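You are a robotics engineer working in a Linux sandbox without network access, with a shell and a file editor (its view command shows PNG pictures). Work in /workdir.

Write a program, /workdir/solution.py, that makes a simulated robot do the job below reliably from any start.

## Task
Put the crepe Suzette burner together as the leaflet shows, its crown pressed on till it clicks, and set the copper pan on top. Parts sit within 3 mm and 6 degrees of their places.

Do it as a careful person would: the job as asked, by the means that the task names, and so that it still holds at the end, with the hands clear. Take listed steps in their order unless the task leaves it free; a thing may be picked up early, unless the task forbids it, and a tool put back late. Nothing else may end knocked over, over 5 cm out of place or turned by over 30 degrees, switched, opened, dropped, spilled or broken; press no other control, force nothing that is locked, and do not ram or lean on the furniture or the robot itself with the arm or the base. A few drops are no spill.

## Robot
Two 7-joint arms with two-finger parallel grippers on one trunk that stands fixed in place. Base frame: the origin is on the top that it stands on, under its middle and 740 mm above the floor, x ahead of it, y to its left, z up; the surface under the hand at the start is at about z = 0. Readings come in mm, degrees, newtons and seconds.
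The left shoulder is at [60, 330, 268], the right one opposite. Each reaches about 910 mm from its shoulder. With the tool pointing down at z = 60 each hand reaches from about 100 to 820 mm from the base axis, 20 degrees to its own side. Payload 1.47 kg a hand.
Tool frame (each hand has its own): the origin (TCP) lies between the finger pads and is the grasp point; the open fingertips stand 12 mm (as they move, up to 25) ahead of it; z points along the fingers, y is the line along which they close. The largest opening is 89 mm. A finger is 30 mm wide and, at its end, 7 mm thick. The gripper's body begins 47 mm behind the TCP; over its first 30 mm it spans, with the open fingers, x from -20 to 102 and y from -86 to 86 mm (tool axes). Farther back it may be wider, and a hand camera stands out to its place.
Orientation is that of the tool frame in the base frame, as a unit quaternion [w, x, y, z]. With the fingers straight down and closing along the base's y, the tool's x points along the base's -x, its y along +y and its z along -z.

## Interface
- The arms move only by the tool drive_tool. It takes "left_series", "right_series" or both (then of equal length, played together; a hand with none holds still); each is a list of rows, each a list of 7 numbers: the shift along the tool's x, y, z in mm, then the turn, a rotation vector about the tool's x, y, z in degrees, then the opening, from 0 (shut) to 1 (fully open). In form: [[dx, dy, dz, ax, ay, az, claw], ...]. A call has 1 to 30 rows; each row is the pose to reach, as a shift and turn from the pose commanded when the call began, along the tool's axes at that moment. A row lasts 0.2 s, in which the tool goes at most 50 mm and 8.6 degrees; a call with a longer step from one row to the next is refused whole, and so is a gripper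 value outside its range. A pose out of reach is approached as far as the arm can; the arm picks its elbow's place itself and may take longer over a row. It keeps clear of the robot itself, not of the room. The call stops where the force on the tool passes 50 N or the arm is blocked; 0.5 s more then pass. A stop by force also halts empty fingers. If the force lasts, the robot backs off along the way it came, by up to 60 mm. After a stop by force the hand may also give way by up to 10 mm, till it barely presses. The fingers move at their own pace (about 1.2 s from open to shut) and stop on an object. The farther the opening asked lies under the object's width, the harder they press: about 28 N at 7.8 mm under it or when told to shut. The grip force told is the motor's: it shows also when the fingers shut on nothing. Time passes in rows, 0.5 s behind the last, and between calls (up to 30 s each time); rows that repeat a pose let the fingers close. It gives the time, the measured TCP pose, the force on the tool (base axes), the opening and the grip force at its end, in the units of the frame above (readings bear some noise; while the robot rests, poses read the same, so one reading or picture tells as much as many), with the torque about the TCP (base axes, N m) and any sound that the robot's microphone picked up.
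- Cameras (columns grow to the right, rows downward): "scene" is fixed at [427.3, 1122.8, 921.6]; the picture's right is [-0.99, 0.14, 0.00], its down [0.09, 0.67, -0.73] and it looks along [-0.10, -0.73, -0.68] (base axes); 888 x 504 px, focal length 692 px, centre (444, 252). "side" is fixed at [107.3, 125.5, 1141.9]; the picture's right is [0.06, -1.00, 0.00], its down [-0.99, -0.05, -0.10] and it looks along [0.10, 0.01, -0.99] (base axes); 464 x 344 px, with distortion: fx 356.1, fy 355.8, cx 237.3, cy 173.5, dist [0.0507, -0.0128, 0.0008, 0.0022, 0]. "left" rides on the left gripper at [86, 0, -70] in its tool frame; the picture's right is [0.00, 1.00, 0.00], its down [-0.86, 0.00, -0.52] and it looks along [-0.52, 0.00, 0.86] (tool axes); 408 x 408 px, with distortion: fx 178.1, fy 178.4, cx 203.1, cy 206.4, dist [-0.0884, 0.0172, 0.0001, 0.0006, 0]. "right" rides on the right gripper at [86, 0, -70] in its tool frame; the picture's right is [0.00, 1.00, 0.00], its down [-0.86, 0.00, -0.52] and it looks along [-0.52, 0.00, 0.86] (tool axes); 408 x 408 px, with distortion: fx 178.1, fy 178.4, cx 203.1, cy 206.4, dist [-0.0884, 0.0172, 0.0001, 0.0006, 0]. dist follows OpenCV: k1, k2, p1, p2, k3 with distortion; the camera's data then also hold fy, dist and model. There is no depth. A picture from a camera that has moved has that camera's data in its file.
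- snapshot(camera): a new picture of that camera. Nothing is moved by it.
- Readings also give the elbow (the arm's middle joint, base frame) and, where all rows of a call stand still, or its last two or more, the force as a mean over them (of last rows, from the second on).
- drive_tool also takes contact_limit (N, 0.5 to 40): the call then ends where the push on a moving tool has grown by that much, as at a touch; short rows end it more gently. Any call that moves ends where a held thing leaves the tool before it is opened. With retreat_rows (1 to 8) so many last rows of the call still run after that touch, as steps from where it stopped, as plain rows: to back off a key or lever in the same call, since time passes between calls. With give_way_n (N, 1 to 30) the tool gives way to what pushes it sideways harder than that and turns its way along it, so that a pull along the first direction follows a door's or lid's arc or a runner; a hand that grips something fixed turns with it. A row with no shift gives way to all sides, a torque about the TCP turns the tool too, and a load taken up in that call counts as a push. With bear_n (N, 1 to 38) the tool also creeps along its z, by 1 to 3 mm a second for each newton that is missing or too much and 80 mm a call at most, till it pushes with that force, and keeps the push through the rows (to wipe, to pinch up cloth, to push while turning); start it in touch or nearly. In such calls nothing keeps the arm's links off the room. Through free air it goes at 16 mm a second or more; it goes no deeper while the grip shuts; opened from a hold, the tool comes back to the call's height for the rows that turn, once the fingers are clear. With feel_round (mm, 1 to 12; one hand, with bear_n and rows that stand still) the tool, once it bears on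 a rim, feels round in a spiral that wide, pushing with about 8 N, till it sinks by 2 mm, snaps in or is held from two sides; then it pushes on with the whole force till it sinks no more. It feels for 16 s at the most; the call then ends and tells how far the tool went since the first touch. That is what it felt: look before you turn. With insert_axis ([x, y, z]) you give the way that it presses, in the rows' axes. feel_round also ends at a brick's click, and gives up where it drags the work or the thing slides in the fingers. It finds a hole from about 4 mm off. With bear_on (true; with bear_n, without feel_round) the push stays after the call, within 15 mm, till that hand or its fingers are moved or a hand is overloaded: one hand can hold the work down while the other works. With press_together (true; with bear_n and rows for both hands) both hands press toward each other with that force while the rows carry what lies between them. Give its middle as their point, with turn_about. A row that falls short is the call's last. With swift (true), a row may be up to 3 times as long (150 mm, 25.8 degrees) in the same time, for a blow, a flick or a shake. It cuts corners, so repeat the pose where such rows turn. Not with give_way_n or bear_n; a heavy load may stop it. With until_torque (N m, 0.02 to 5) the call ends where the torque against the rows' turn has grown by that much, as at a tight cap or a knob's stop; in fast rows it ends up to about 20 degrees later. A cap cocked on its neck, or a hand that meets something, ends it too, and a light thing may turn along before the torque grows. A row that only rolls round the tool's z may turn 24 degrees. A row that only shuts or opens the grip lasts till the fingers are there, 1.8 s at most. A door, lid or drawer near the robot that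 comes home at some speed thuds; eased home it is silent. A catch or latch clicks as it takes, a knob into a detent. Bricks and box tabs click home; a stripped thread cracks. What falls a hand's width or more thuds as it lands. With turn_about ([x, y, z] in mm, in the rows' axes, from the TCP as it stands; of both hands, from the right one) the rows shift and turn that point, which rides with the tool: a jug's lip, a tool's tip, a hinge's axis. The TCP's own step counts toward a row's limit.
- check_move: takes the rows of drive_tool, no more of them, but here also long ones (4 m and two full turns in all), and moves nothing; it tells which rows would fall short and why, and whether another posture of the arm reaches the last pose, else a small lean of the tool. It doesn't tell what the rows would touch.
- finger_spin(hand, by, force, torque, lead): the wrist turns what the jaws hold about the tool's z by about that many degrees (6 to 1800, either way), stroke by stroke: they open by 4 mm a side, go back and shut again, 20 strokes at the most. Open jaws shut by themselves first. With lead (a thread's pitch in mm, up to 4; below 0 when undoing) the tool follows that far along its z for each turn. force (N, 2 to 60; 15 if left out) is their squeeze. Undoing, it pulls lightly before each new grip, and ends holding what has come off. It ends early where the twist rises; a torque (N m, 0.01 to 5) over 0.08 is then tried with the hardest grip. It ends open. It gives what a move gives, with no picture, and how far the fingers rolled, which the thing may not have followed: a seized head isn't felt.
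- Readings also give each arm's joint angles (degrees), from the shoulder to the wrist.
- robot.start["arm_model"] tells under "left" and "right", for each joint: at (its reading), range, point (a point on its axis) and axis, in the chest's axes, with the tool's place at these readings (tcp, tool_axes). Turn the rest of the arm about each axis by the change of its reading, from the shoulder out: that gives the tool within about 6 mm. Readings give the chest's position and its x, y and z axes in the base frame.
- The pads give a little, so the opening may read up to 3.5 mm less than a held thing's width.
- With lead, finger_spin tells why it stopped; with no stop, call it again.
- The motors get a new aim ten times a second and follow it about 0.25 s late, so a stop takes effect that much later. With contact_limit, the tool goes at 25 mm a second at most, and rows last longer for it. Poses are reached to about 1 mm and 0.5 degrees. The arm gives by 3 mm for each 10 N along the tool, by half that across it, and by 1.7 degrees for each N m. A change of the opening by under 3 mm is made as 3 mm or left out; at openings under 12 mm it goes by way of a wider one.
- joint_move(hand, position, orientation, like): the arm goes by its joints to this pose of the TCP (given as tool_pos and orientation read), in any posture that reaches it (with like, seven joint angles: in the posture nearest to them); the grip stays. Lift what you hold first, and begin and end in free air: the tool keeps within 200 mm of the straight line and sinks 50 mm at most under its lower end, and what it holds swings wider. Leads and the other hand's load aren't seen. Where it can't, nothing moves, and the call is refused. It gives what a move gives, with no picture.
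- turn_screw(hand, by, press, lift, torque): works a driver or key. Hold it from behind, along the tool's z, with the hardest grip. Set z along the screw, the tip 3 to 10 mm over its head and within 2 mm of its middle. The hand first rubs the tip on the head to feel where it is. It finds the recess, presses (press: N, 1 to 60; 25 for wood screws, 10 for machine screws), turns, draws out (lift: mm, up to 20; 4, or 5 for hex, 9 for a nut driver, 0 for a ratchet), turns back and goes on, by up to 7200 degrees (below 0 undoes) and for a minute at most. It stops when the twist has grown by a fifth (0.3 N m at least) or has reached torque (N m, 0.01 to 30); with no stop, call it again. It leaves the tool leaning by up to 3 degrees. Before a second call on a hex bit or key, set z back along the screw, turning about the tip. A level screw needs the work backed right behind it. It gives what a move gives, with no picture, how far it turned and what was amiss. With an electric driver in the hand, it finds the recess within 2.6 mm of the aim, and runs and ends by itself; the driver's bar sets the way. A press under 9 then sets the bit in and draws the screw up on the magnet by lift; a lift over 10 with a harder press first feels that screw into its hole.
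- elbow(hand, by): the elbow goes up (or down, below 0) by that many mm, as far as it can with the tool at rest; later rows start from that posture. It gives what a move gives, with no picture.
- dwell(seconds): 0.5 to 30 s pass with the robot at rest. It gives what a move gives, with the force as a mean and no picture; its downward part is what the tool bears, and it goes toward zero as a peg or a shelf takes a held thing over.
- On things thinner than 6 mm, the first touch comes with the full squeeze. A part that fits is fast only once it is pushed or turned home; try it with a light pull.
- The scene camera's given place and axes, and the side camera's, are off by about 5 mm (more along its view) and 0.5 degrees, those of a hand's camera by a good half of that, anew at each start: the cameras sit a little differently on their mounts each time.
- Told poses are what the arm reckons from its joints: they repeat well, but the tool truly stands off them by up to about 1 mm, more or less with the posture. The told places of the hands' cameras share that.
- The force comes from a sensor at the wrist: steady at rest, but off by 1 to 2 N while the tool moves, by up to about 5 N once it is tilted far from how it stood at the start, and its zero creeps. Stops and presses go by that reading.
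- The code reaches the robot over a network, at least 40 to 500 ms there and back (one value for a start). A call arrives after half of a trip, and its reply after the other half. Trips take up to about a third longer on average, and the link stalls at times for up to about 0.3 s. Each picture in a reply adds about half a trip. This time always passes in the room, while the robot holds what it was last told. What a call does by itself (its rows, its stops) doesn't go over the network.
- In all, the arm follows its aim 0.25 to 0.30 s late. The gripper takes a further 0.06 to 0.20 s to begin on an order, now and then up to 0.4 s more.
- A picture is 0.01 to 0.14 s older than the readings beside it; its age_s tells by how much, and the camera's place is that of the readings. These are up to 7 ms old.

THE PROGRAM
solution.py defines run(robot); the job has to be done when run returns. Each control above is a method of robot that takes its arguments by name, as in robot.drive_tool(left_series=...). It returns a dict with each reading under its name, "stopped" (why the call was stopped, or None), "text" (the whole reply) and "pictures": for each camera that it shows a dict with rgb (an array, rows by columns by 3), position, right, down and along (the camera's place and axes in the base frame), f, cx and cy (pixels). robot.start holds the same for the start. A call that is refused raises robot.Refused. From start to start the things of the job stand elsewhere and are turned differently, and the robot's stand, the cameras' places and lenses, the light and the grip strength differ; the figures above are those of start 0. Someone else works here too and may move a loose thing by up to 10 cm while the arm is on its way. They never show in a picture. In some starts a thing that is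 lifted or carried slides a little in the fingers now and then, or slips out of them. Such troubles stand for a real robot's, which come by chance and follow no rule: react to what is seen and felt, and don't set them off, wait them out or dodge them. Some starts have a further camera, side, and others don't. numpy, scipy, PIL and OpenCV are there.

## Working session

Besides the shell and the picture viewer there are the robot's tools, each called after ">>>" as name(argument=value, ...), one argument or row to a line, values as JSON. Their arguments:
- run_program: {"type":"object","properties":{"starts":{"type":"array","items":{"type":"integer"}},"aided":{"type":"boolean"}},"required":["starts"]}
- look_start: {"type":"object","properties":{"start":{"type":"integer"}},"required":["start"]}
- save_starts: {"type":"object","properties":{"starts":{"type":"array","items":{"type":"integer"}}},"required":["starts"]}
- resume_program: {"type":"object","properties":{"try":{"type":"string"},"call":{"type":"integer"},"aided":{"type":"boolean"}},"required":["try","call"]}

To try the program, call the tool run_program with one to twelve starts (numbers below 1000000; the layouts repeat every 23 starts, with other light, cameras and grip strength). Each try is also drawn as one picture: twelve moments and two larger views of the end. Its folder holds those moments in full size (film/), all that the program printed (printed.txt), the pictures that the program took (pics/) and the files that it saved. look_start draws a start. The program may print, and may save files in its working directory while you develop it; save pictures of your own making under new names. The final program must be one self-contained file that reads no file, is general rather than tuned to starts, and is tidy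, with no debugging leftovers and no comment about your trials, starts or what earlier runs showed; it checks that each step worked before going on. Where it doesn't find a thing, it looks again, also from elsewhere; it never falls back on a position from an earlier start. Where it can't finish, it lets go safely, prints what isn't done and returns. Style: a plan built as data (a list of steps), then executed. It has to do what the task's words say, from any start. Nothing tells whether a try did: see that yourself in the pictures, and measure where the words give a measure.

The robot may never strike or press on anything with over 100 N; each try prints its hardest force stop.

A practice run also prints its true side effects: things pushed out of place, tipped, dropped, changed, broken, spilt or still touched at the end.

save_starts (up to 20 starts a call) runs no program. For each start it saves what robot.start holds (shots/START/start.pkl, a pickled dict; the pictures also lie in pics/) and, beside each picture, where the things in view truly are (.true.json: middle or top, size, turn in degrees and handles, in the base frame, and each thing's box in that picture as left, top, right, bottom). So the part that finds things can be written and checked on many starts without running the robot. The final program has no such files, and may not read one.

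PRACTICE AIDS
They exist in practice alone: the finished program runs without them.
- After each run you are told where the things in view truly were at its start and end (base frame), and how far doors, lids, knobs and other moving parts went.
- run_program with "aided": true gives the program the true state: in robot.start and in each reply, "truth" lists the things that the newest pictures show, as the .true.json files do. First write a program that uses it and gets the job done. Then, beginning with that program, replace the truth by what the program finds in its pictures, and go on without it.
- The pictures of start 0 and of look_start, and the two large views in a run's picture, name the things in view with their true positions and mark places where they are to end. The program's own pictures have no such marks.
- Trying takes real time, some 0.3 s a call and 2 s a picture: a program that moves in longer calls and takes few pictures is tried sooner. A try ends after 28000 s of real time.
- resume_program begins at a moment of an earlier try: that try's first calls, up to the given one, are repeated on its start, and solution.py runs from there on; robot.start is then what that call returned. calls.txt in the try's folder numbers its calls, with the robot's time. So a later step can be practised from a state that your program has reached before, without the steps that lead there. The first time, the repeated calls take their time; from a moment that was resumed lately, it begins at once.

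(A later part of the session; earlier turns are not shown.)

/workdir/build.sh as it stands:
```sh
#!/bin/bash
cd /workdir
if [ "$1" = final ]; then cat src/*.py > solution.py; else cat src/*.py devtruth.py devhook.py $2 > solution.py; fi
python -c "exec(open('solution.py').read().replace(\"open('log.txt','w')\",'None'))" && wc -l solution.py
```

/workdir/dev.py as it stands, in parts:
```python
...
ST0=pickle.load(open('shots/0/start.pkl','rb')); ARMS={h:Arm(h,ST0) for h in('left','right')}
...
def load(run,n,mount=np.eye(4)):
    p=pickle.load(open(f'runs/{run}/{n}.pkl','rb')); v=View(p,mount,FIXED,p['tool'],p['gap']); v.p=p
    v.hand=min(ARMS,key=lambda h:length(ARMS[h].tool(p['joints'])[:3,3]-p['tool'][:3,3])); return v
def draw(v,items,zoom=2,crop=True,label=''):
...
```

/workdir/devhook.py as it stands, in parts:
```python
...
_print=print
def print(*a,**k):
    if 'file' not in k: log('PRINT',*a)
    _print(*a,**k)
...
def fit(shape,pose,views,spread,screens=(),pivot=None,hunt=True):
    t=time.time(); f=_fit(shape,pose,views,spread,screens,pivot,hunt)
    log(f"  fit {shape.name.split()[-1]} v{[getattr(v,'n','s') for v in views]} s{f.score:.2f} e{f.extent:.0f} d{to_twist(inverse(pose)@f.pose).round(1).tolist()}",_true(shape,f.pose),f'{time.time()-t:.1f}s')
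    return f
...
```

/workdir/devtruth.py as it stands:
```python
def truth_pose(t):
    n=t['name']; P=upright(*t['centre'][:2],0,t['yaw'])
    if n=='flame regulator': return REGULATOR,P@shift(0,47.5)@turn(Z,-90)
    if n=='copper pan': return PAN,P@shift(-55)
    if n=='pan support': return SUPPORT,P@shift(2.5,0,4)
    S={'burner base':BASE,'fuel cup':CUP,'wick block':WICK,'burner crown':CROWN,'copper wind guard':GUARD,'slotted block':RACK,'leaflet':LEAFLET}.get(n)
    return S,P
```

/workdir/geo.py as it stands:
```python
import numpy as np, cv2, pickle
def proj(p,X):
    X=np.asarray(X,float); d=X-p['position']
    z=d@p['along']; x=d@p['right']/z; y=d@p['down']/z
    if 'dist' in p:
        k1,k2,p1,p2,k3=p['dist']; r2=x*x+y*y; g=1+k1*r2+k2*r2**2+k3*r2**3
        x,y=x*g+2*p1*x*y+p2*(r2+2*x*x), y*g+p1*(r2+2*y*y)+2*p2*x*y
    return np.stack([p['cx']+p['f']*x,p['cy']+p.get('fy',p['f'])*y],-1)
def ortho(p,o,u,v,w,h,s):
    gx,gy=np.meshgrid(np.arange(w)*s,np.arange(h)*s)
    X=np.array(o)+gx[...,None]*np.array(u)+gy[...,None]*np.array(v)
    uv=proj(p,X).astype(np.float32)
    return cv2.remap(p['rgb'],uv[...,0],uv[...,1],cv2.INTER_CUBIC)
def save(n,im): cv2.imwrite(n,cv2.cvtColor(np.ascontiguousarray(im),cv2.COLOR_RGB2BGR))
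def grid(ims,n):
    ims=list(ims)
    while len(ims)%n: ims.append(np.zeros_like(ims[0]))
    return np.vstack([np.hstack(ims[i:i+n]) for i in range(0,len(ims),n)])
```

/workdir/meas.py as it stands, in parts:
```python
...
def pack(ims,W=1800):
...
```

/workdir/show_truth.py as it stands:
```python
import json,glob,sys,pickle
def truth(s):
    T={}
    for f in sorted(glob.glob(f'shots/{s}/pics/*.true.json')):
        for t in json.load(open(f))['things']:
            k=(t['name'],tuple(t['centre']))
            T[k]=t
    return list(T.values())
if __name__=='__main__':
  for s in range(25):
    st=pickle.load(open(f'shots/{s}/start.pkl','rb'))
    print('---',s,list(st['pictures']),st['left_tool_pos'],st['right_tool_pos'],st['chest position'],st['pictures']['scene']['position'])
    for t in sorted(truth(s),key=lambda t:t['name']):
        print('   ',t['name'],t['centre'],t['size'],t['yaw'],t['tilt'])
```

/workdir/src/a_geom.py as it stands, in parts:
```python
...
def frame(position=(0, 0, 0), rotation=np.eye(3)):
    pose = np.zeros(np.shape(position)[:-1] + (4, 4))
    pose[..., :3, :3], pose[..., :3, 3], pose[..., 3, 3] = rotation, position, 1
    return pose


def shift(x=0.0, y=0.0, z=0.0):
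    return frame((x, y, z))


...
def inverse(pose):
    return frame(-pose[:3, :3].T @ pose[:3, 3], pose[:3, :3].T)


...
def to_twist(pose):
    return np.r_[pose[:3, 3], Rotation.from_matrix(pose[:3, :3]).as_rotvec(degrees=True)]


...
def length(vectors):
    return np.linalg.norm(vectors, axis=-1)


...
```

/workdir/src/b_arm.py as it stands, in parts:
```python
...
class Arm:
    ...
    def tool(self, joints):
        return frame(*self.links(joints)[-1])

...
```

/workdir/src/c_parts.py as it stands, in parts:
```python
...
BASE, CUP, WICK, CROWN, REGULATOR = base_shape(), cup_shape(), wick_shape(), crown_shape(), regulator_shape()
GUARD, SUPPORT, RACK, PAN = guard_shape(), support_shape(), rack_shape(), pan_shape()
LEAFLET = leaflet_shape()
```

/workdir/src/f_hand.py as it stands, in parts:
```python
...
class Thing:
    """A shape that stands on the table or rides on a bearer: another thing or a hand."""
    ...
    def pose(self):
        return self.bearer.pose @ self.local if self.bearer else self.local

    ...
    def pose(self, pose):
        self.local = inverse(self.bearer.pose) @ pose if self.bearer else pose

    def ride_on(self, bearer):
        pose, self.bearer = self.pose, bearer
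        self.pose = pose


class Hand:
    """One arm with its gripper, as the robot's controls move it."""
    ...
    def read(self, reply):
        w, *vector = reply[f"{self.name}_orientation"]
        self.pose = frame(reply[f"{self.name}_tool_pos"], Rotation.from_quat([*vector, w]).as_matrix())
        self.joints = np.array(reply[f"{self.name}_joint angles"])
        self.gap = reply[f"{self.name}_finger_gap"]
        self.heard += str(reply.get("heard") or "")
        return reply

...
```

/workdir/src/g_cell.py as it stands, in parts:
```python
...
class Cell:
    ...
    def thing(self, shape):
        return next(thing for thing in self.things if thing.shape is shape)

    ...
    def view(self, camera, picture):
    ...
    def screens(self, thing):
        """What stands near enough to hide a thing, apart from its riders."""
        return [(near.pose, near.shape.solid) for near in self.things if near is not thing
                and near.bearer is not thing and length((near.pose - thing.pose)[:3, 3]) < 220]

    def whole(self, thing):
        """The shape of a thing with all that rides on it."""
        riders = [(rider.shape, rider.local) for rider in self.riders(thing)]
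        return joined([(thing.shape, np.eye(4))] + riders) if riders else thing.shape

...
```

>>> run_program(
  starts=[14,0],
  aided=true,
)

```text
start 14: the program ran to its end; ended at 372 s after 260 calls; force stops 0; side effects: suzette guard is still touched; picture: runs/012_start14/film.png
truly, at the start (base frame, mm): burner base middle [166.0, 57.0, 36.0], turned 95.0 degrees; fuel cup middle [184.0, 534.0, 18.0], turned -131.0 degrees; wick block middle [441.0, 298.0, 27.0], turned 12.0 degrees; flame regulator middle [286.0, 284.0, 8.0], turned 113.0 degrees; copper wind guard middle [184.0, -175.0, 42.0], turned -146.0 degrees; pan support middle [238.0, 415.0, 29.0], turned -79.0 degrees; pan support middle [282.0, 423.0, 29.0], turned -79.0 degrees; pan support middle [326.0, 432.0, 29.0], turned -79.0 degrees; copper pan middle [415.0, -330.0, 22.0], turned -89.0 degrees; burner crown middle [411.0, 179.0, 7.0], turned 117.0 degrees; leaflet middle [621.0, 115.0, 133.0], turned -88.0 degrees; slotted block middle [282.0, 421.0, 8.0], turned -79.0 degrees; can of fruit middle [657.0, -420.0, 58.0], turned -96.0 degrees
truly, at the end (base frame, mm): burner base middle [166.0, 57.0, 36.0], turned 95.0 degrees; fuel cup middle [166.0, 56.0, 42.0], turned 129.0 degrees; wick block middle [166.0, 56.0, 55.0], turned -131.0 degrees; flame regulator middle [213.0, 60.0, 72.0], turned 94.0 degrees; copper wind guard middle [166.0, 57.0, 154.0], turned -145.0 degrees; pan support middle [238.0, 415.0, 29.0], turned -79.0 degrees; pan support middle [282.0, 423.0, 29.0], turned -79.0 degrees; pan support middle [326.0, 432.0, 29.0], turned -79.0 degrees; copper pan middle [415.0, -330.0, 22.0], turned -89.0 degrees; burner crown middle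 [166.0, 56.0, 57.0], turned 107.0 degrees; can of fruit middle [657.0, -420.0, 58.0], turned -96.0 degrees; leaflet middle [621.0, 115.0, 133.0], turned -88.0 degrees; slotted block middle [282.0, 421.0, 8.0], turned -79.0 degrees
set the fuel cup in the base's ring: done [ 0.2 -0.3  0.2  0.  -0.3  0. ] 
put the wick block in the cup: the wick block is not where it was
put the wick block in the cup: done [-0.7 -0.1  0.1  2.5  2.  -0. ] 
press the crown on: done [-0.6 -0.2  1.5  0.3 -0.4  0. ] snap
lay the regulator on the crown: done [ 0.2 -0.5  0.5 -0.1  0.9 -0. ] 
set the wind guard over them: the wind guard does not go in
set the wind guard over them: the wind guard does not go in
set the wind guard over them: the wind guard does not go in
set the wind guard over them: the wind guard does not go in
set the wind guard over them: the wind guard does not go in
set the wind guard over them: the wind guard does not go in
set the wind guard over them: the wind guard does not go in
set the wind guard over them: the wind guard does not go in
Stopped: it did not work out. Not done: set the wind guard over them; set pan support 1 in its notch; set pan support 2 in its notch; set pan support 3 in its notch; set the pan on top; take the hands away.

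start 0: the program ran to its end; ended at 62 s after 28 calls; force stops 0; side effects: none; picture: runs/012_start0/film.png
truly, at the start (base frame, mm): burner base middle [194.0, 187.0, 36.0], turned 8.0 degrees; fuel cup middle [195.0, 392.0, 18.0], turned -125.0 degrees; wick block middle [484.0, 403.0, 27.0], turned 21.0 degrees; flame regulator middle [446.0, 162.0, 8.0], turned -18.0 degrees; copper wind guard middle [138.0, -127.0, 42.0], turned 14.0 degrees; pan support middle [323.0, 493.0, 29.0], turned -92.0 degrees; pan support middle [368.0, 492.0, 29.0], turned -92.0 degrees; pan support middle [413.0, 490.0, 29.0], turned -92.0 degrees; copper pan middle [480.0, -332.0, 22.0], turned -15.0 degrees; burner crown middle [390.0, 322.0, 7.0], turned -42.0 degrees; slotted block middle [368.0, 490.0, 8.0], turned -92.0 degrees; leaflet middle [665.0, 36.0, 133.0], turned -90.0 degrees
truly, at the end (base frame, mm): burner base middle [143.0, 172.0, 36.0], turned 8.0 degrees; fuel cup middle [195.0, 392.0, 18.0], turned -125.0 degrees; wick block middle [484.0, 403.0, 27.0], turned 21.0 degrees; flame regulator middle [446.0, 162.0, 8.0], turned -18.0 degrees; copper wind guard middle [138.0, -127.0, 42.0], turned 14.0 degrees; pan support middle [323.0, 493.0, 29.0], turned -92.0 degrees; pan support middle [368.0, 492.0, 29.0], turned -92.0 degrees; pan support middle [413.0, 490.0, 29.0], turned -92.0 degrees; copper pan middle [480.0, -332.0, 22.0], turned -15.0 degrees; burner crown middle [390.0, 322.0, 7.0], turned -42.0 degrees; slotted block middle [368.0, 490.0, 8.0], turned -92.0 degrees
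set the fuel cup in the base's ring: the burner base is not where it was
set the fuel cup in the base's ring: there is no way through for the left arm
set the fuel cup in the base's ring: there is no way through for the left arm
set the fuel cup in the base's ring: there is no way through for the left arm
set the fuel cup in the base's ring: there is no way through for the left arm
set the fuel cup in the base's ring: there is no way through for the left arm
set the fuel cup in the base's ring: there is no way through for the left arm
set the fuel cup in the base's ring: there is no way through for the left arm
Stopped: it did not work out. Not done: set the fuel cup in the base's ring; put the wick block in the cup; press the crown on; lay the regulator on the crown; set the wind guard over them; set pan support 1 in its notch; set pan support 2 in its notch; set pan support 3 in its notch; set the pan on top; take the hands away.
```

```bash
cd /workdir && grep -v -e '^[0-9]* joint' runs/012_start14/log.txt | head -135 | cut -c1-150; echo; head -70 runs/012_start0/log.txt | tail -32| cut -c1-150
```

```text
0   cand leaflet l0.87 [624.0, 110.0] err[3.0 -5.0 z0.0/0.0 y-2.0 t0.0/0]
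0   fit leaflet v[1, 2, 3, 4] s0.39 e744 d[-6.0, 0.5, 4.8, 0.1, 0.1, 1.8] err[3.5 1.0 z4.8/0.0 y-0.2 t0.2/0] 0.9s
0   camdiff [-0.23, 1.17, 0.19, -0.1, -0.18, -0.05]
0   camdiff [-0.79, 1.13, 0.45, 0.08, -0.12, -0.12]
0   camdiff [-0.61, 0.9, 0.21, 0.06, -0.13, 0.05]
0   camdiff [-0.31, 0.82, 0.29, 0.17, -0.25, -0.07]
0   camdiff [-0.75, 1.08, 0.29, 0.15, 0.08, 0.04]
0   camdiff [0.77, 1.15, 0.58, 0.05, -0.21, -0.04]
0   cand base l0.77 [167.5, 57.5] err[1.5 0.5 z0.0/0.0 y-0.5 t0.0/0]
0   fit base v[5, 6, 7, 8, 9, 10, 11, 12] s0.47 e3036 d[0.9, 3.4, 0.7, 0.1, -0.2, 0.6] err[-2.0 1.1 z0.7/0.0 y0.1 t0.2/0] 1.7s
0   cand pan l0.80 [415.0, -275.0] err[1.0 0.0 z0.0/0.0 y-1.0 t0.0/0]
0   fit pan v[5, 6, 7, 8, 9, 10, 11, 12] s0.65 e1090 d[-0.9, -0.9, 2.8, 0.1, 0.1, 0.8] err[0.0 0.9 z2.8/0.0 y-0.2 t0.1/0] 0.3s
0   cand guard l0.83 [182.5, -175.0] err[-1.5 0.0 z0.0/0.0 y146.0 t0.0/0]
0   fit guard v[5, 6, 7, 8, 9, 10, 11, 12] s0.35 e1573 d[-0.6, -0.8, 0.3, 0.1, -0.2, -1.8] err[-0.7 -0.5 z0.3/0.0 y-121.8 t0.2/0] 0.4s
0   cand block l0.61 [285.0, 425.0] err[3.0 4.0 z0.0/0.0 y2.5 t0.0/0]
0   fit block v[5, 6, 7, 8, 9, 10, 11, 12] s0.41 e970 d[-2.2, -2.1, 1.0, -0.0, -0.0, -2.4] err[5.5 2.4 z1.0/0.0 y0.1 t0.0/0] 0.3s
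0   fit block v[5, 6, 7, 8, 9, 10, 11, 12] s0.41 e970 d[2.2, 2.1, 1.0, 0.0, 0.0, -2.4] err[5.5 2.4 z1.0/0.0 y0.1 t0.0/0] 0.3s
0   cand crown l0.68 [415.0, 180.0] err[4.0 1.0 z0.0/0.0 y0.0 t0.0/0]
0   fit crown v[5, 6, 7, 8, 9, 10, 11, 12] s0.43 e397 d[-3.7, 1.2, -0.5, 0.0, -0.0, -0.0] err[0.3 2.2 z-0.5/0.0 y0.0 t0.0/0] 0.2s
0   cand block l0.58 [442.5, 297.5] err[1.5 -0.5 z0.0/0.0 y0.0 t0.0/0]
0   fit block v[5, 6, 7, 8, 9, 10, 11, 12] s0.32 e291 d[3.4, 2.7, -0.2, 0.0, -0.0, 0.0] err[4.9 2.2 z-0.2/0.0 y0.0 t0.0/0] 0.2s
0   cand regulator l0.63 [242.5, 267.5] err[0.2 2.1 z0.0/0.0 y-0.5 t0.0/0]
0   fit regulator v[5, 6, 7, 8, 9, 10, 11, 12] s0.34 e949 d[-0.5, 1.8, -0.3, -0.0, 0.0, -0.2] err[-0.9 3.6 z-0.3/0.0 y-0.7 t0.0/0] 0.3s
0   cand cup l0.55 [182.5, 535.0] err[-1.5 1.0 z0.0/0.0 y0.0 t0.0/0]
0   fit cup v[5, 6, 7, 8, 9, 10, 11, 12] s0.32 e440 d[0.7, -0.7, 0.4, -0.0, -0.0, 0.0] err[-0.8 0.3 z0.4/0.0 y0.0 t0.0/0] 0.3s
0   fit support v[5, 6, 7, 8, 9, 10, 11, 12] s0.26 e251 d[2.6, 1.2, -0.4, -0.0, 0.0, -0.9] err[3.1 7.2 z4.7/4.0 y179.2 t0.1/0] 0.2s
0   fit support v[5, 6, 7, 8, 9, 10, 11, 12] s0.30 e254 d[0.1, -1.3, -0.3, -0.0, 0.0, -1.1] err[4.4 -0.3 z4.8/4.0 y-1.0 t0.0/0] 0.2s
0   fit support v[5, 6, 7, 8, 9, 10, 11, 12] s0.28 e248 d[2.8, -0.2, -0.7, 0.0, 0.0, 0.2] err[4.2 8.0 z4.3/4.0 y-179.7 t0.0/0] 0.2s
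0   fit support v[5, 6, 7, 8, 9, 10, 11, 12] s0.29 e251 d[-1.2, 0.1, -0.7, -0.0, -0.0, 0.3] err[5.4 1.6 z4.4/4.0 y0.4 t0.0/0] 0.2s
0   fit support v[5, 6, 7, 8, 9, 10, 11, 12] s0.28 e280 d[2.2, 4.1, 0.3, -0.0, 0.0, -1.5] err[-0.0 6.0 z5.3/4.0 y178.6 t0.1/0] 0.2s
0   fit support v[5, 6, 7, 8, 9, 10, 11, 12] s0.22 e284 d[-1.2, 0.4, -1.0, -0.0, -0.0, 1.1] err[5.5 1.0 z4.0/4.0 y1.2 t0.0/0] 0.2s
0 ===== set the fuel cup in the base's ring left cost 3.4 grasp 1 tilt 15.0
0   camdiff [0.1, 0.34, 0.21, 0.02, -0.04, -0.08]
0   fit base v[13] s0.69 e727 d[-3.5, 2.1, -0.7, -0.1, 0.3, -1.0] err[-3.8 -2.5 z0.0/0.0 y-0.9 t0.2/0] 0.2s
0   camdiff [-0.64, 1.05, 0.71, 0.05, -0.14, -0.05]
0   fit base v[14] s0.74 e970 d[2.4, -3.0, -0.2, -0.2, 0.1, -0.5] err[0.8 3.7 z0.5/0.0 y-0.4 t0.1/0] 0.2s
0   camdiff [0.36, 1.29, 0.71, -0.0, -0.15, -0.01]
0   fit base v[15] s0.67 e1001 d[-3.2, -3.5, -0.2, -0.1, 0.3, -0.8] err[1.8 -1.8 z0.5/0.0 y-0.8 t0.1/0] 0.2s
0   camdiff [-0.68, 0.39, 0.05, 0.09, -0.14, -0.11]
0   fit base v[16] s0.55 e870 d[2.4, 2.3, -0.6, -0.3, -0.1, -0.8] err[-4.5 3.3 z0.1/0.0 y-0.8 t0.4/0] 0.2s
0   camdiff [0.37, 0.47, 0.37, -0.04, -0.01, -0.03]
0   fit base v[17] s0.75 e1002 d[-4.6, -0.9, 0.0, 0.1, -0.0, -0.7] err[-0.7 -3.4 z0.7/0.0 y-0.6 t0.3/0] 0.2s
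0   mount [3.79, 0.15, 2.1, -0.21, -0.14, -0.07] score 0.55 err[-1.4 0.5 z-0.5/0.0 y-0.6 t0.1/0]
71 drive l [183.4, 76.8, 135.6] F [0.0, -0.0, 0.0] gap 70.0  
0   camdiff [-0.79, 0.38, 0.2, 0.08, -0.2, -0.09]
0   fit cup v[18] s0.75 e203 d[0.8, 0.0, -0.1, 0.0, 0.1, -0.0] err[-0.4 1.0 z0.2/0.0 y0.0 t0.1/0] 0.2s
80 drive l [184.5, 535.5, 83.0] F [0.0, 0.0, 0.0] gap 70.0  
0   camdiff [-1.09, 0.62, 0.32, 0.0, -0.14, -0.11]
0   fit cup v[19] s0.63 e224 d[-1.6, -0.1, -1.2, -0.0, -0.0, -0.0] err[-1.1 -0.5 z-0.9/0.0 y0.0 t0.1/0] 0.2s
0   fit cup v[18, 19] s0.58 e426 d[0.8, 0.1, 0.5, 0.0, -0.0, 0.0] err[-0.8 0.2 z-0.4/0.0 y0.0 t0.1/0] 0.1s
83 drive l [183.7, 535.2, 36.9] F [0.0, 0.0, -0.0] gap 70.0  
84 drive l [183.7, 535.2, 36.9] F [0.0, -0.0, 0.0] gap 48.8  
87 drive l [183.4, 535.3, 147.4] F [-0.0, -0.0, -1.0] gap 48.8  
0   camdiff [-0.78, 0.79, 0.07, -0.0, -0.15, -0.09]
0   fit cup v[20] s0.70 e60 d[-2.6, 0.8, -0.2, 1.1, 0.5, -1.3] err[-2.2 -2.4 z109.9/110.0 y0.0 t1.2/0] 0.1s
0   camdiff [-0.55, 1.24, 0.57, -0.02, -0.13, -0.17]
0   fit cup v[21] s0.64 e135 d[0.2, -0.3, 0.6, -0.8, 0.1, 0.5] err[-2.5 1.9 z104.5/104.0 y0.0 t0.8/1] 0.2s
0   fit base v[21] s0.71 e931 d[0.2, -0.2, 0.1, 0.1, -0.1, 0.9] err[-1.2 0.7 z-0.4/0.0 y0.2 t0.2/0] 0.1s
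96 drive l [167.1, 55.4, 75.9] F [-0.0, 0.0, -0.0] gap 48.8  
0   camdiff [-0.81, 0.98, 1.02, -0.02, -0.05, -0.11]
0   fit cup v[22] s0.68 e167 d[-0.3, 0.0, -0.7, -0.3, 0.0, -0.4] err[-2.4 1.8 z38.2/38.0 y0.0 t0.5/1] 0.1s
0   fit base v[22] s0.58 e766 d[-0.1, 0.1, 0.2, -0.2, 0.1, -0.8] err[-1.3 0.6 z-0.3/0.0 y-0.6 t0.1/0] 0.1s
97 drive l [166.8, 55.4, 77.7] F [0.0, -0.0, -0.0] gap 48.8  
0   camdiff [-0.27, 0.83, 0.8, -0.05, -0.11, -0.08]
0   fit cup v[23] s0.66 e168 d[0.2, -0.4, -0.3, 0.1, -0.6, -0.1] err[-2.5 1.6 z39.7/40.0 y0.0 t0.6/1] 0.2s
0   fit base v[23] s0.60 e773 d[-0.3, 0.2, 0.0, -0.1, 0.0, -0.0] err[-1.4 0.3 z-0.2/0.0 y-0.6 t0.2/0] 0.1s
99 drive l [166.3, 55.9, 61.1] F [0.0, 0.0, 1.0] gap 48.8 STOP ommanded pose now lies on the row's line, as far along as the tool got 
0   camdiff [-0.02, 1.26, 0.89, -0.05, -0.12, -0.1]
101 drive l [166.3, 55.9, 61.1] F [0.0, 0.0, 0.0] gap 62.4  
102 drive l [165.8, 56.1, 116.6] F [0.0, -0.0, 0.0] gap 62.4  
0   camdiff [-0.38, 0.92, 1.27, -0.02, -0.13, -0.1]
104 drive l [165.7, 56.2, 180.9] F [0.0, -0.0, 0.0] gap 62.4  
0   camdiff [-0.31, 1.26, 1.05, -0.04, -0.11, -0.12]
0   fit base v[25, 26] s0.72 e2072 d[0.4, 0.1, -0.8, 0.2, -0.1, 0.6] err[-1.5 0.7 z-1.0/0.0 y0.0 t0.2/0] 0.4s
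0   fit cup v[25, 26] s0.72 e390 d[0.1, -0.2, 0.2, -0.1, -0.4, 0.0] err[-1.2 0.8 z23.2/24.0 y0.0 t0.5/0] 0.1s
0 PRINT set the fuel cup in the base's ring: done [0.2, -0.3, 0.2, 0.0, -0.3, 0.0] 
0 ===== put the wick block in the cup left cost 1.97 grasp 0 tilt 0.0
107 drive l [165.6, 56.1, 180.7] F [0.0, -0.0, 0.0] gap 34.4  
0   camdiff [-0.45, 1.3, 0.87, 0.0, -0.19, -0.04]
0   fit block v[27] s0.55 e106 d[-5.4, -1.4, -0.1, -0.0, 0.0, 0.0] err[-0.6 0.7 z-0.3/0.0 y0.0 t0.0/0] 0.2s
113 drive l [439.5, 297.8, 104.6] F [0.0, -0.0, 0.0] gap 34.4  
0   camdiff [-1.37, 0.99, 0.8, -0.01, -0.06, -0.07]
0   fit block v[28] s0.44 e133 d[-0.5, 0.1, -0.1, 0.0, -0.0, -0.0] err[-1.1 0.8 z-0.5/0.0 y0.0 t0.0/0] 0.1s
114 drive l [439.6, 297.8, 104.8] F [0.0, -0.0, 0.0] gap 34.4  
115 drive l [439.6, 297.8, 104.8] F [0.0, -0.0, -0.0] gap 34.4  
117 drive l [446.3, 300.8, 169.3] F [-0.0, -0.0, -0.0] gap 34.4  
117 PRINT put the wick block in the cup: the wick block is not where it was
0   camdiff [0.41, 0.08, -0.04, -0.06, -0.12, -0.07]
0   camdiff [-0.91, 0.7, 0.51, -0.04, -0.1, 0.0]
0   cand block l0.96 [440.42, 298.72] err[-0.6 0.7 z0.0/0.0 y0.0 t0.0/0]
0   fit block v[29, 30] s0.69 e189 d[-0.2, 0.1, -0.1, -0.0, 0.0, 0.0] err[-0.8 0.8 z-0.1/0.0 y0.0 t0.0/0] 0.3s
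0 ===== put the wick block in the cup left cost 1.97 grasp 0 tilt 0.0
127 drive l [392.7, 298.8, 239.6] F [0.0, 0.0, -0.0] gap 34.4  
0   camdiff [-0.74, 1.36, 0.74, 0.07, -0.11, -0.07]
0   fit block v[31] s0.61 e108 d[0.7, -0.1, 0.1, 0.0, -0.0, 0.0] err[-0.2 0.7 z0.1/0.0 y0.0 t0.0/0] 0.2s
132 drive l [440.9, 298.5, 105.1] F [0.0, -0.0, 0.0] gap 34.4  
0   camdiff [-0.74, 1.08, 0.54, 0.05, -0.11, -0.1]
0   fit block v[32] s0.56 e132 d[-0.6, -0.2, -0.6, 0.0, -0.0, 0.0] err[-0.7 0.5 z-0.6/0.0 y0.0 t0.0/0] 0.2s
0   fit block v[31, 32] s0.59 e239 d[0.1, 0.1, -0.2, 0.0, 0.0, 0.0] err[-0.6 0.6 z-0.8/0.0 y0.0 t0.0/0] 0.1s
135 drive l [440.6, 298.3, 59.3] F [-0.0, 0.0, 0.0] gap 34.4  
137 drive l [440.5, 298.4, 59.2] F [0.0, -0.0, 0.0] gap 13.6  
140 drive l [440.9, 298.3, 169.3] F [-0.0, -0.0, -0.0] gap 13.6  
0   camdiff [-0.69, 0.97, 0.48, -0.01, -0.19, -0.16]
0   fit block v[33] s0.80 e82 d[-1.4, 1.0, -0.0, 0.2, 1.0, -1.1] err[-2.6 -0.1 z109.3/110.0 y0.0 t1.0/0] 0.1s
0   camdiff [0.38, 0.51, -0.09, -0.06, 0.06, 0.02]
0   fit block v[34] s0.60 e94 d[1.1, -2.5, 0.9, -1.5, 0.4, -1.5] err[-0.8 1.0 z97.6/97.0 y0.0 t1.4/1] 0.1s
0   fit base v[34] s0.73 e785 d[-0.3, -0.0, 0.4, -0.1, -0.0, -0.4] err[-1.5 0.4 z-0.6/0.0 y-0.4 t0.2/0] 0.1s
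146 drive l [165.9, 57.8, 124.6] F [0.0, 0.0, -0.0] gap 13.6  
0   camdiff [0.55, 0.52, 0.33, -0.06, -0.06, -0.08]
0   fit block v[35] s0.68 e96 d[0.3, 0.8, 0.1, 1.3, -0.2, -0.2] err[-1.0 -0.1 z65.6/65.0 y0.0 t1.2/2] 0.1s
0   fit base v[35] s0.75 e831 d[0.0, -0.1, 0.3, -0.1, -0.0, -0.2] err[-1.4 0.5 z-0.4/0.0 y-0.6 t0.3/0] 0.1s
149 drive l [166.5, 57.2, 87.2] F [0.0, -0.0, 0.0] gap 13.6 STOP ommanded pose now lies on the row's line, as far along as the tool got 
0   camdiff [0.32, 0.45, 0.08, -0.04, -0.08, 0.03]
151 drive l [166.5, 57.2, 87.2] F [0.0, -0.0, 0.0] gap 25.6  
152 drive l [166.4, 57.0, 143.0] F [-0.0, -0.0, -0.0] gap 25.6  
0   camdiff [0.44, 0.51, 0.52, -0.06, -0.03, 0.04]
154 drive l [166.1, 57.4, 197.3] F [0.0, -0.0, 0.0] gap 25.6  
0   camdiff [0.6, 0.32, 0.23, -0.05, -0.09, 0.01]
0   fit base v[37, 38] s0.71 e1795 d[0.1, 0.1, -0.4, 0.0, -0.1, -0.1] err[-1.5 0.6 z-0.8/0.0 y-0.7 t0.3/0] 0.5s
0   fit block v[37, 38] s0.66 e172 d[-0.8, 0.2, 0.1, 2.4, 1.7, -0.0] err[-1.4 -0.3 z27.3/28.0 y0.0 t3.0/0] 0.1s
0 PRINT put the wick block in the cup: done [-0.7, -0.1, 0.1, 2.5, 2.0, -0.0] 
0 ===== press the crown on left cost 0.24 grasp 0 tilt 0.0
157 drive l [166.0, 57.3, 197.1] F [-0.0, 0.0, -0.0] gap 77.2  
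0   camdiff [-0.0, 1.13, 0.51, -0.1, -0.22, -0.04]
0   fit crown v[39] s0.87 e131 d[0.3, -2.6, -0.2, 0.1, 0.1, -0.0] err[-0.8 -0.2 z-0.7/0.0 y0.0 t0.1/0] 0.1s
163 drive l [410.3, 178.4, 68.0] F [-0.0, -0.0, 0.0] gap 77.2  
0   camdiff [-0.3, 1.31, 0.61, 0.05, -0.14, -0.11]
0   fit crown v[40] s0.84 e159 d[-0.2, 0.2, 0.1, 0.0, 0.1, -0.0] err[-0.8 0.1 z-0.6/0.0 y0.0 t0.2/0] 0.1s
0   fit crown v[39, 40] s0.87 e291 d[0.1, -0.1, 0.0, 0.1, 0.1, -0.0] err[-0.8 0.0 z-0.5/0.0 y0.0 t0.3/0] 0.1s
166 drive l [410.1, 178.0, 23.3] F [-0.0, -0.0, 0.0] gap 77.2  
168 drive l [410.2, 178.0, 23.4] F [-0.0, -0.0, 0.0] gap 57.2  
171 drive l [410.3, 178.1, 133.6] F [-0.0, -0.0, -1.0] gap 57.2  
0   camdiff [-0.56, 1.39, 0.77, 0.06, -0.13, -0.11]
0   fit crown v[41] s0.85 e148 d[-0.8, 0.4, -0.6, -0.2, 0.1, -1.0] err[-1.6 0.2 z109.1/110.0 y0.0 t0.3/0] 0.1s
0   camdiff [-0.66, 0.84, 0.71, -0.08, -0.07, 0.05]

0   fit block v[5, 6, 7, 8, 9, 10, 11, 12] s0.32 e331 d[-1.5, -1.4, -0.1, -0.0, -0.1, 0.0] err[-3.0 3.1 z-0.1/0.0 y0.0 t0.1/0] 0.2s
0   cand regulator l0.67 [462.5, 212.5] err[1.8 5.3 z0.0/0.0 y0.0 t0.0/0]
0   fit regulator v[5, 6, 7, 8, 9, 10, 11, 12] s0.38 e1106 d[0.9, 0.5, 0.8, 0.0, -0.0, -0.4] err[2.0 4.3 z0.8/0.0 y-0.4 t0.1/0] 0.4s
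0   cand cup l0.56 [195.0, 397.5] err[0.0 5.5 z0.0/0.0 y0.0 t0.0/0]
0   fit cup v[5, 6, 7, 8, 9, 10, 11, 12] s0.43 e486 d[-2.6, 0.9, -1.2, -0.0, -0.0, -0.0] err[-2.6 6.4 z-1.2/0.0 y0.0 t0.0/0] 0.3s
0   fit support v[5, 6, 7, 8, 9, 10, 11, 12] s0.32 e292 d[-1.9, -0.1, 0.7, -0.0, -0.0, -0.9] err[-3.5 8.5 z5.0/4.0 y179.2 t0.1/0] 0.2s
0   fit support v[5, 6, 7, 8, 9, 10, 11, 12] s0.32 e287 d[2.0, 0.1, 0.3, -0.0, 0.0, -1.0] err[-3.7 3.3 z4.5/4.0 y-0.9 t0.2/0] 0.2s
0   fit support v[5, 6, 7, 8, 9, 10, 11, 12] s0.31 e276 d[-2.0, 0.4, 0.0, 0.0, -0.0, 0.0] err[-4.0 8.0 z4.4/4.0 y-179.9 t0.1/0] 0.2s
0   fit support v[5, 6, 7, 8, 9, 10, 11, 12] s0.34 e271 d[-1.9, -0.4, -0.2, 0.0, -0.0, 0.1] err[-4.0 6.8 z4.2/4.0 y0.1 t0.1/0] 0.2s
0   fit support v[5, 6, 7, 8, 9, 10, 11, 12] s0.33 e275 d[-1.9, 0.0, 0.3, -0.0, 0.0, -0.7] err[-3.6 8.6 z4.7/4.0 y179.3 t0.1/0] 0.2s
0   fit support v[5, 6, 7, 8, 9, 10, 11, 12] s0.35 e272 d[-1.6, -0.1, -0.3, 0.0, -0.0, -0.1] err[-3.7 7.1 z4.1/4.0 y-0.0 t0.1/0] 0.2s
0 ===== set the fuel cup in the base's ring right cost 3.85 grasp 1 tilt 15.0
49 joint l [-35.6, 690.0, 361.6] F [-0.0, 0.0, 0.0] gap 88.8 q [-107, -20, 2, 115, 1, 85, 0] dq 2.4  
51 joint r [458.7, -274.6, 315.6] F [0.0, 0.0, -0.0] gap 88.8 q [3, -15, 7, 118, -3, 77, -52] dq 0.7  
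53 joint r [236.0, 185.6, 214.5] F [0.0, -0.0, 0.0] gap 88.8 q [56, 16, 17, 100, -5, 65, -105] dq 2.27  
0   fit base v[13] s0.85 e701 d[2.2, 2.1, -0.9, 0.0, 0.0, 0.5] err[1.9 0.4 z-3.6/0.0 y0.4 t0.1/0] 0.2s
56 joint r [357.2, 70.9, 261.7] F [0.0, 0.0, 0.0] gap 88.8 q [61, 13, -12, 95, 9, 83, -23] dq 3.76  
58 joint r [166.5, 184.9, 135.2] F [0.0, 0.0, -0.0] gap 88.8 q [63, 20, 11, 108, 12, 58, 67] dq 0.82  
0   camdiff [1.24, 0.78, 0.24, 0.16, 0.04, 0.05]
0   fit base v[14] s0.79 e991 d[-2.9, 1.7, 0.6, -0.1, -0.1, 0.2] err[-3.1 -0.7 z-2.1/0.0 y0.1 t0.2/0] 0.2s
61 joint r [193.7, 212.4, 134.8] F [1.0, -0.0, 0.0] gap 88.8 q [85, 15, -10, 120, 12, 32, 156] dq 2.26  
0   camdiff [0.93, 0.2, -0.39, 0.16, 0.05, 0.03]
0   fit base v[15] s0.07 e975 d[-0.9, -2.4, 0.8, 0.0, 0.1, 2.4] err[50.4 10.5 z-1.9/0.0 y2.3 t0.0/0] 0.2s
0 PRINT set the fuel cup in the base's ring: the burner base is not where it was
0 PRINT set the fuel cup in the base's ring: there is no way through for the left arm
0 PRINT set the fuel cup in the base's ring: there is no way through for the left arm
0 PRINT set the fuel cup in the base's ring: there is no way through for the left arm
0 PRINT set the fuel cup in the base's ring: there is no way through for the left arm
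0 PRINT set the fuel cup in the base's ring: there is no way through for the left arm
0 PRINT set the fuel cup in the base's ring: there is no way through for the left arm
0 PRINT set the fuel cup in the base's ring: there is no way through for the left arm
0 PRINT Stopped: it did not work out. Not done: set the fuel cup in the base's ring; put the wick block in the cup; press the crown on; lay the regula
```

```bash
cd /workdir && cat >> dev.py <<'E'
exec(''.join(open(f).read() for f in sorted(glob.glob('src/[f-h]_*.py'))))
SH={s.name:s for s in (BASE,CUP,WICK,CROWN,REGULATOR,GUARD,SUPPORT,RACK,PAN,LEAFLET)}
class Fake:
    start=ST0
def replay(run,n):
    p=pickle.load(open(f'runs/{run}/v{n}.pkl','rb')); c=Cell(Fake)
    for h,(q,g) in zip(c.hands,p['arms']):
        h.joints,h.gap,h.pose=q,g,h.arm.tool(q)
        if h.name==p['camera']: h.pose=p['tool']; h.mount=p['mount']
    for name,P,b in p['things']: c.things.append(Thing(SH[name],P))
    for t,(name,P,b) in zip(c.things,p['things']):
        if b=='hand': h=min(c.hands,key=lambda h:length((h.pose-P)[:3,3])); h.load=t; t.ride_on(h)
        elif b: t.ride_on(c.thing(SH[b]))
    v=c.view(p['camera'],p); v.p=p; return c,v
def true_of(v,shape,near=None):
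    T=[(P,t) for t in v.p['truth'] for S,P in [truth_pose(t)] if S is shape]
    return T[0][0] if near is None else min(T,key=lambda k:length((k[0]-near)[:2,3]))[0]
E
cat > sv.py <<'E'
from dev import *
# sv.py RUN shape-word n1 n2 ... : overlay of the believed pose (from the next pickle if it has the same pose of the hand) after a refit
run,word=sys.argv[1:3]; ims=[]
for n in map(int,sys.argv[3:]):
    c,v=replay(run,n); ts=[t for t in c.things if word in t.shape.name]
    t=min(ts,key=lambda t:length((t.pose-v.pose)[:3,3])); f=fit(c.whole(t),t.pose,[v],[1.5,1.5,1,1,1,1],c.screens(t))
    im=draw(v,[(c.whole(t),f.pose,c.screens(t))],4,label=f'{n} s{f.score:.2f}'); ims.append(im)
save('v/a.png',pack(ims,1800))
E
python sv.py 012_start14 cup 18 19 20 21 22 && cp v/a.png v/b.png && python sv.py 012_start14 wick 27 28 32 33 34 35 37 && python - <<'E'
import cv2,numpy as np
a,b=cv2.imread('v/b.png'),cv2.imread('v/a.png'); w=max(a.shape[1],b.shape[1]); cv2.imwrite('v/a.png',np.vstack([np.pad(k,((0,0),(0,w-k.shape[1]),(0,0))) for k in(a,b)]))
E
python - <<'E'
import pickle,numpy as np
exec(open('/workdir/dev.py').read())
for run in('012_start14','012_start0'):
  for cam in('left','right'):
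    D=[]
    for f in glob.glob(f'runs/{run}/v*.pkl'):
        p=pickle.load(open(f,'rb'))
        if p['camera']==cam: D.append(to_twist(inverse(p['tool'])@frame(p['position'],Rotation.from_matrix(np.c_[p['right'],p['down'],p['along']]).as_matrix())))
    print(run,cam,len(D),np.mean(D,0),np.std(D,0))
print(p.keys(),p['position'],p['right'],p.get('age_s'))
E
```

```text
012_start14 left 65 [ 86.08   0.22 -70.18 -24.4  -24.44  87.64] [0.45 0.54 0.23 0.08 0.05 0.05]
012_start14 right 4 [ 86.1    0.03 -70.85 -24.33 -24.39  87.71] [0.49 0.56 0.11 0.13 0.12 0.02]
012_start0 left 4 [ 86.2    0.24 -70.11 -24.38 -24.43  87.56] [0.31 0.49 0.15 0.07 0.02 0.04]
012_start0 right 7 [ 86.14   0.02 -70.69 -24.43 -24.37  87.59] [0.48 0.42 0.19 0.08 0.1  0.04]
dict_keys(['position', 'right', 'down', 'along', 'f', 'cx', 'cy', 'fy', 'dist', 'model', 'age_s', 'rgb', 'camera', 'tool', 'gap', 'mount', 'arms', 'truth', 'things']) [ 107.3  125.5 1141.9] [ 0.06 -1.    0.  ] 0.067
```

View /workdir/v/a.png

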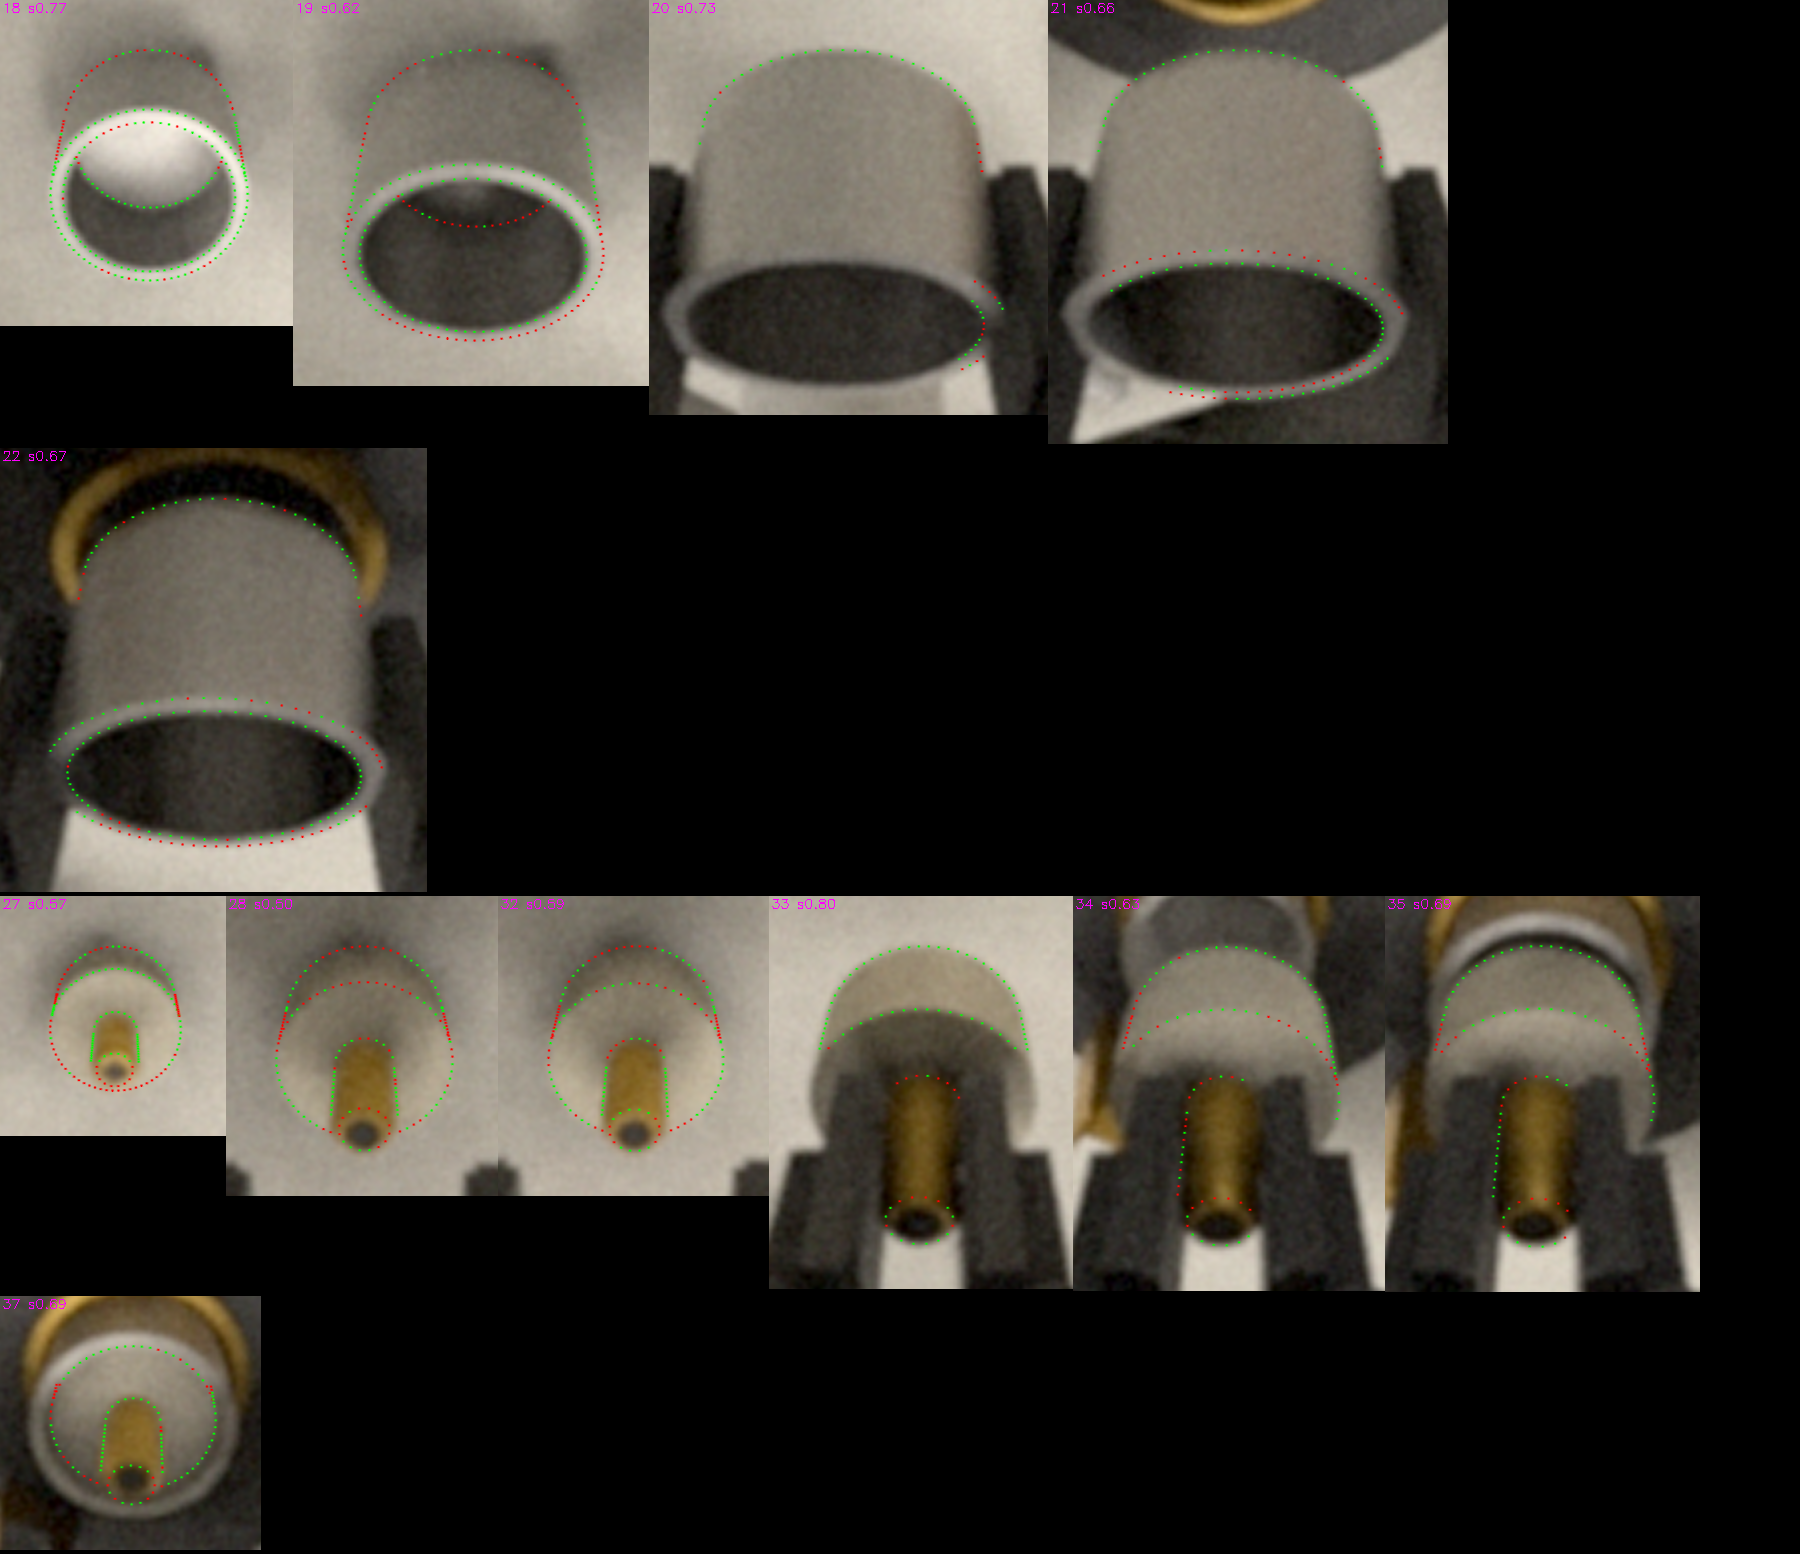

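```bash
cd /workdir && cat > e2.py <<'E'

def run(robot):
    h=Hand(robot,'right'); np.set_printoptions(precision=2,suppress=True,linewidth=200)
    def cam():
        p=robot.snapshot(camera='right')['pictures']['right']
        return frame(p['position'],Rotation.from_matrix(np.c_[p['right'],p['down'],p['along']]).as_matrix())
    P0=h.pose.copy(); C0=cam(); print(to_twist(inverse(P0)@C0)); off=shift(86,0,-70)@frame(rotation=(inverse(P0)@C0)[:3,:3]); c0=C0@inverse(off)
    total=np.zeros(3)
    for d in ((0,0,-40),(-30,0,0),(0,0,0),(0,1,0),(0,1,0),(0,0,-50),(.5,0,0),(0,0,0)):
        tw=np.r_[d,0,0,0.]; n=max(1,int(length(tw)/20)); total+=d
        h.read(robot.drive_tool(right_series=[[*(tw*min(i/n,1)).tolist(),1] for i in range(1,n+2)]))
        a=(inverse(P0)@h.pose)[:3,3]-total; b=(inverse(P0)@cam()@inverse(off))[:3,3]-total
        h.read(robot.dwell(seconds=1)); c=(inverse(P0)@h.pose)[:3,3]-total; e=(inverse(P0)@cam()@inverse(off))[:3,3]-total
        _print(d,'read',a,'cam',b,'dwell',c,'cam',e)
E
./build.sh dev e2.py
```

```text
1593 solution.py
```

>>> run_program(
  starts=[0],
  aided=true,
)

```text
start 0: the program ran to its end; ended at 23 s after 33 calls; force stops 0; side effects: none; picture: runs/013_start0/film.png
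truly, at the start (base frame, mm): burner base middle [194.0, 187.0, 36.0], turned 8.0 degrees; fuel cup middle [195.0, 392.0, 18.0], turned -125.0 degrees; wick block middle [484.0, 403.0, 27.0], turned 21.0 degrees; flame regulator middle [446.0, 162.0, 8.0], turned -18.0 degrees; copper wind guard middle [138.0, -127.0, 42.0], turned 14.0 degrees; pan support middle [323.0, 493.0, 29.0], turned -92.0 degrees; pan support middle [368.0, 492.0, 29.0], turned -92.0 degrees; pan support middle [413.0, 490.0, 29.0], turned -92.0 degrees; copper pan middle [480.0, -332.0, 22.0], turned -15.0 degrees; burner crown middle [390.0, 322.0, 7.0], turned -42.0 degrees; slotted block middle [368.0, 490.0, 8.0], turned -92.0 degrees; leaflet middle [665.0, 36.0, 133.0], turned -90.0 degrees
truly, at the end (base frame, mm): burner base middle [194.0, 187.0, 36.0], turned 8.0 degrees; fuel cup middle [195.0, 392.0, 18.0], turned -125.0 degrees; wick block middle [484.0, 403.0, 27.0], turned 21.0 degrees; flame regulator middle [446.0, 162.0, 8.0], turned -18.0 degrees; copper wind guard middle [138.0, -127.0, 42.0], turned 14.0 degrees; pan support middle [323.0, 493.0, 29.0], turned -92.0 degrees; pan support middle [368.0, 492.0, 29.0], turned -92.0 degrees; pan support middle [413.0, 490.0, 29.0], turned -92.0 degrees; copper pan middle [480.0, -332.0, 22.0], turned -15.0 degrees; burner crown middle [390.0, 322.0, 7.0], turned -42.0 degrees; slotted block middle [368.0, 490.0, 8.0], turned -92.0 degrees; leaflet middle [665.0, 36.0, 133.0], turned -90.0 degrees
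[ 86.7   -0.6  -70.4  -24.43 -24.48  87.52]
(0, 0, -40) read [-0.4  0.  -0.1] cam [ 0.35 -0.35 -0.56] dwell [-0.3 -0.1  0.1] cam [ 0.38 -0.4  -0.43]
(-30, 0, 0) read [-0.3 -0.5  0.4] cam [ 0.42 -1.    0.12] dwell [ 0.  -0.3  0.4] cam [ 0.6  -0.86  0.1 ]
(0, 0, 0) read [ 0.  -0.3  0.4] cam [ 0.6  -0.86  0.1 ] dwell [ 0.  -0.3  0.4] cam [ 0.6  -0.86  0.1 ]
(0, 1, 0) read [-0.2 -0.2  0.7] cam [ 0.36 -0.79 -0.25] dwell [-0.2 -0.3  0.7] cam [ 0.36 -0.82 -0.25]
(0, 1, 0) read [-0.2 -0.1  0.5] cam [ 0.29 -0.48  0.09] dwell [-0.2 -0.2  0.6] cam [ 0.29 -0.5   0.19]
(0, 0, -50) read [ 0.3 -0.3  0.3] cam [ 0.73 -0.89 -0.48] dwell [ 0.4 -0.3  0.5] cam [ 0.76 -1.01 -0.25]
(0.5, 0, 0) read [-0.1 -0.3  0.5] cam [ 0.26 -1.01 -0.25] dwell [-0.1 -0.3  0.5] cam [ 0.26 -1.01 -0.25]
(0, 0, 0) read [-0.2 -0.3  0.5] cam [ 0.26 -1.01 -0.25] dwell [-0.1 -0.3  0.5] cam [ 0.26 -1.01 -0.25]
```

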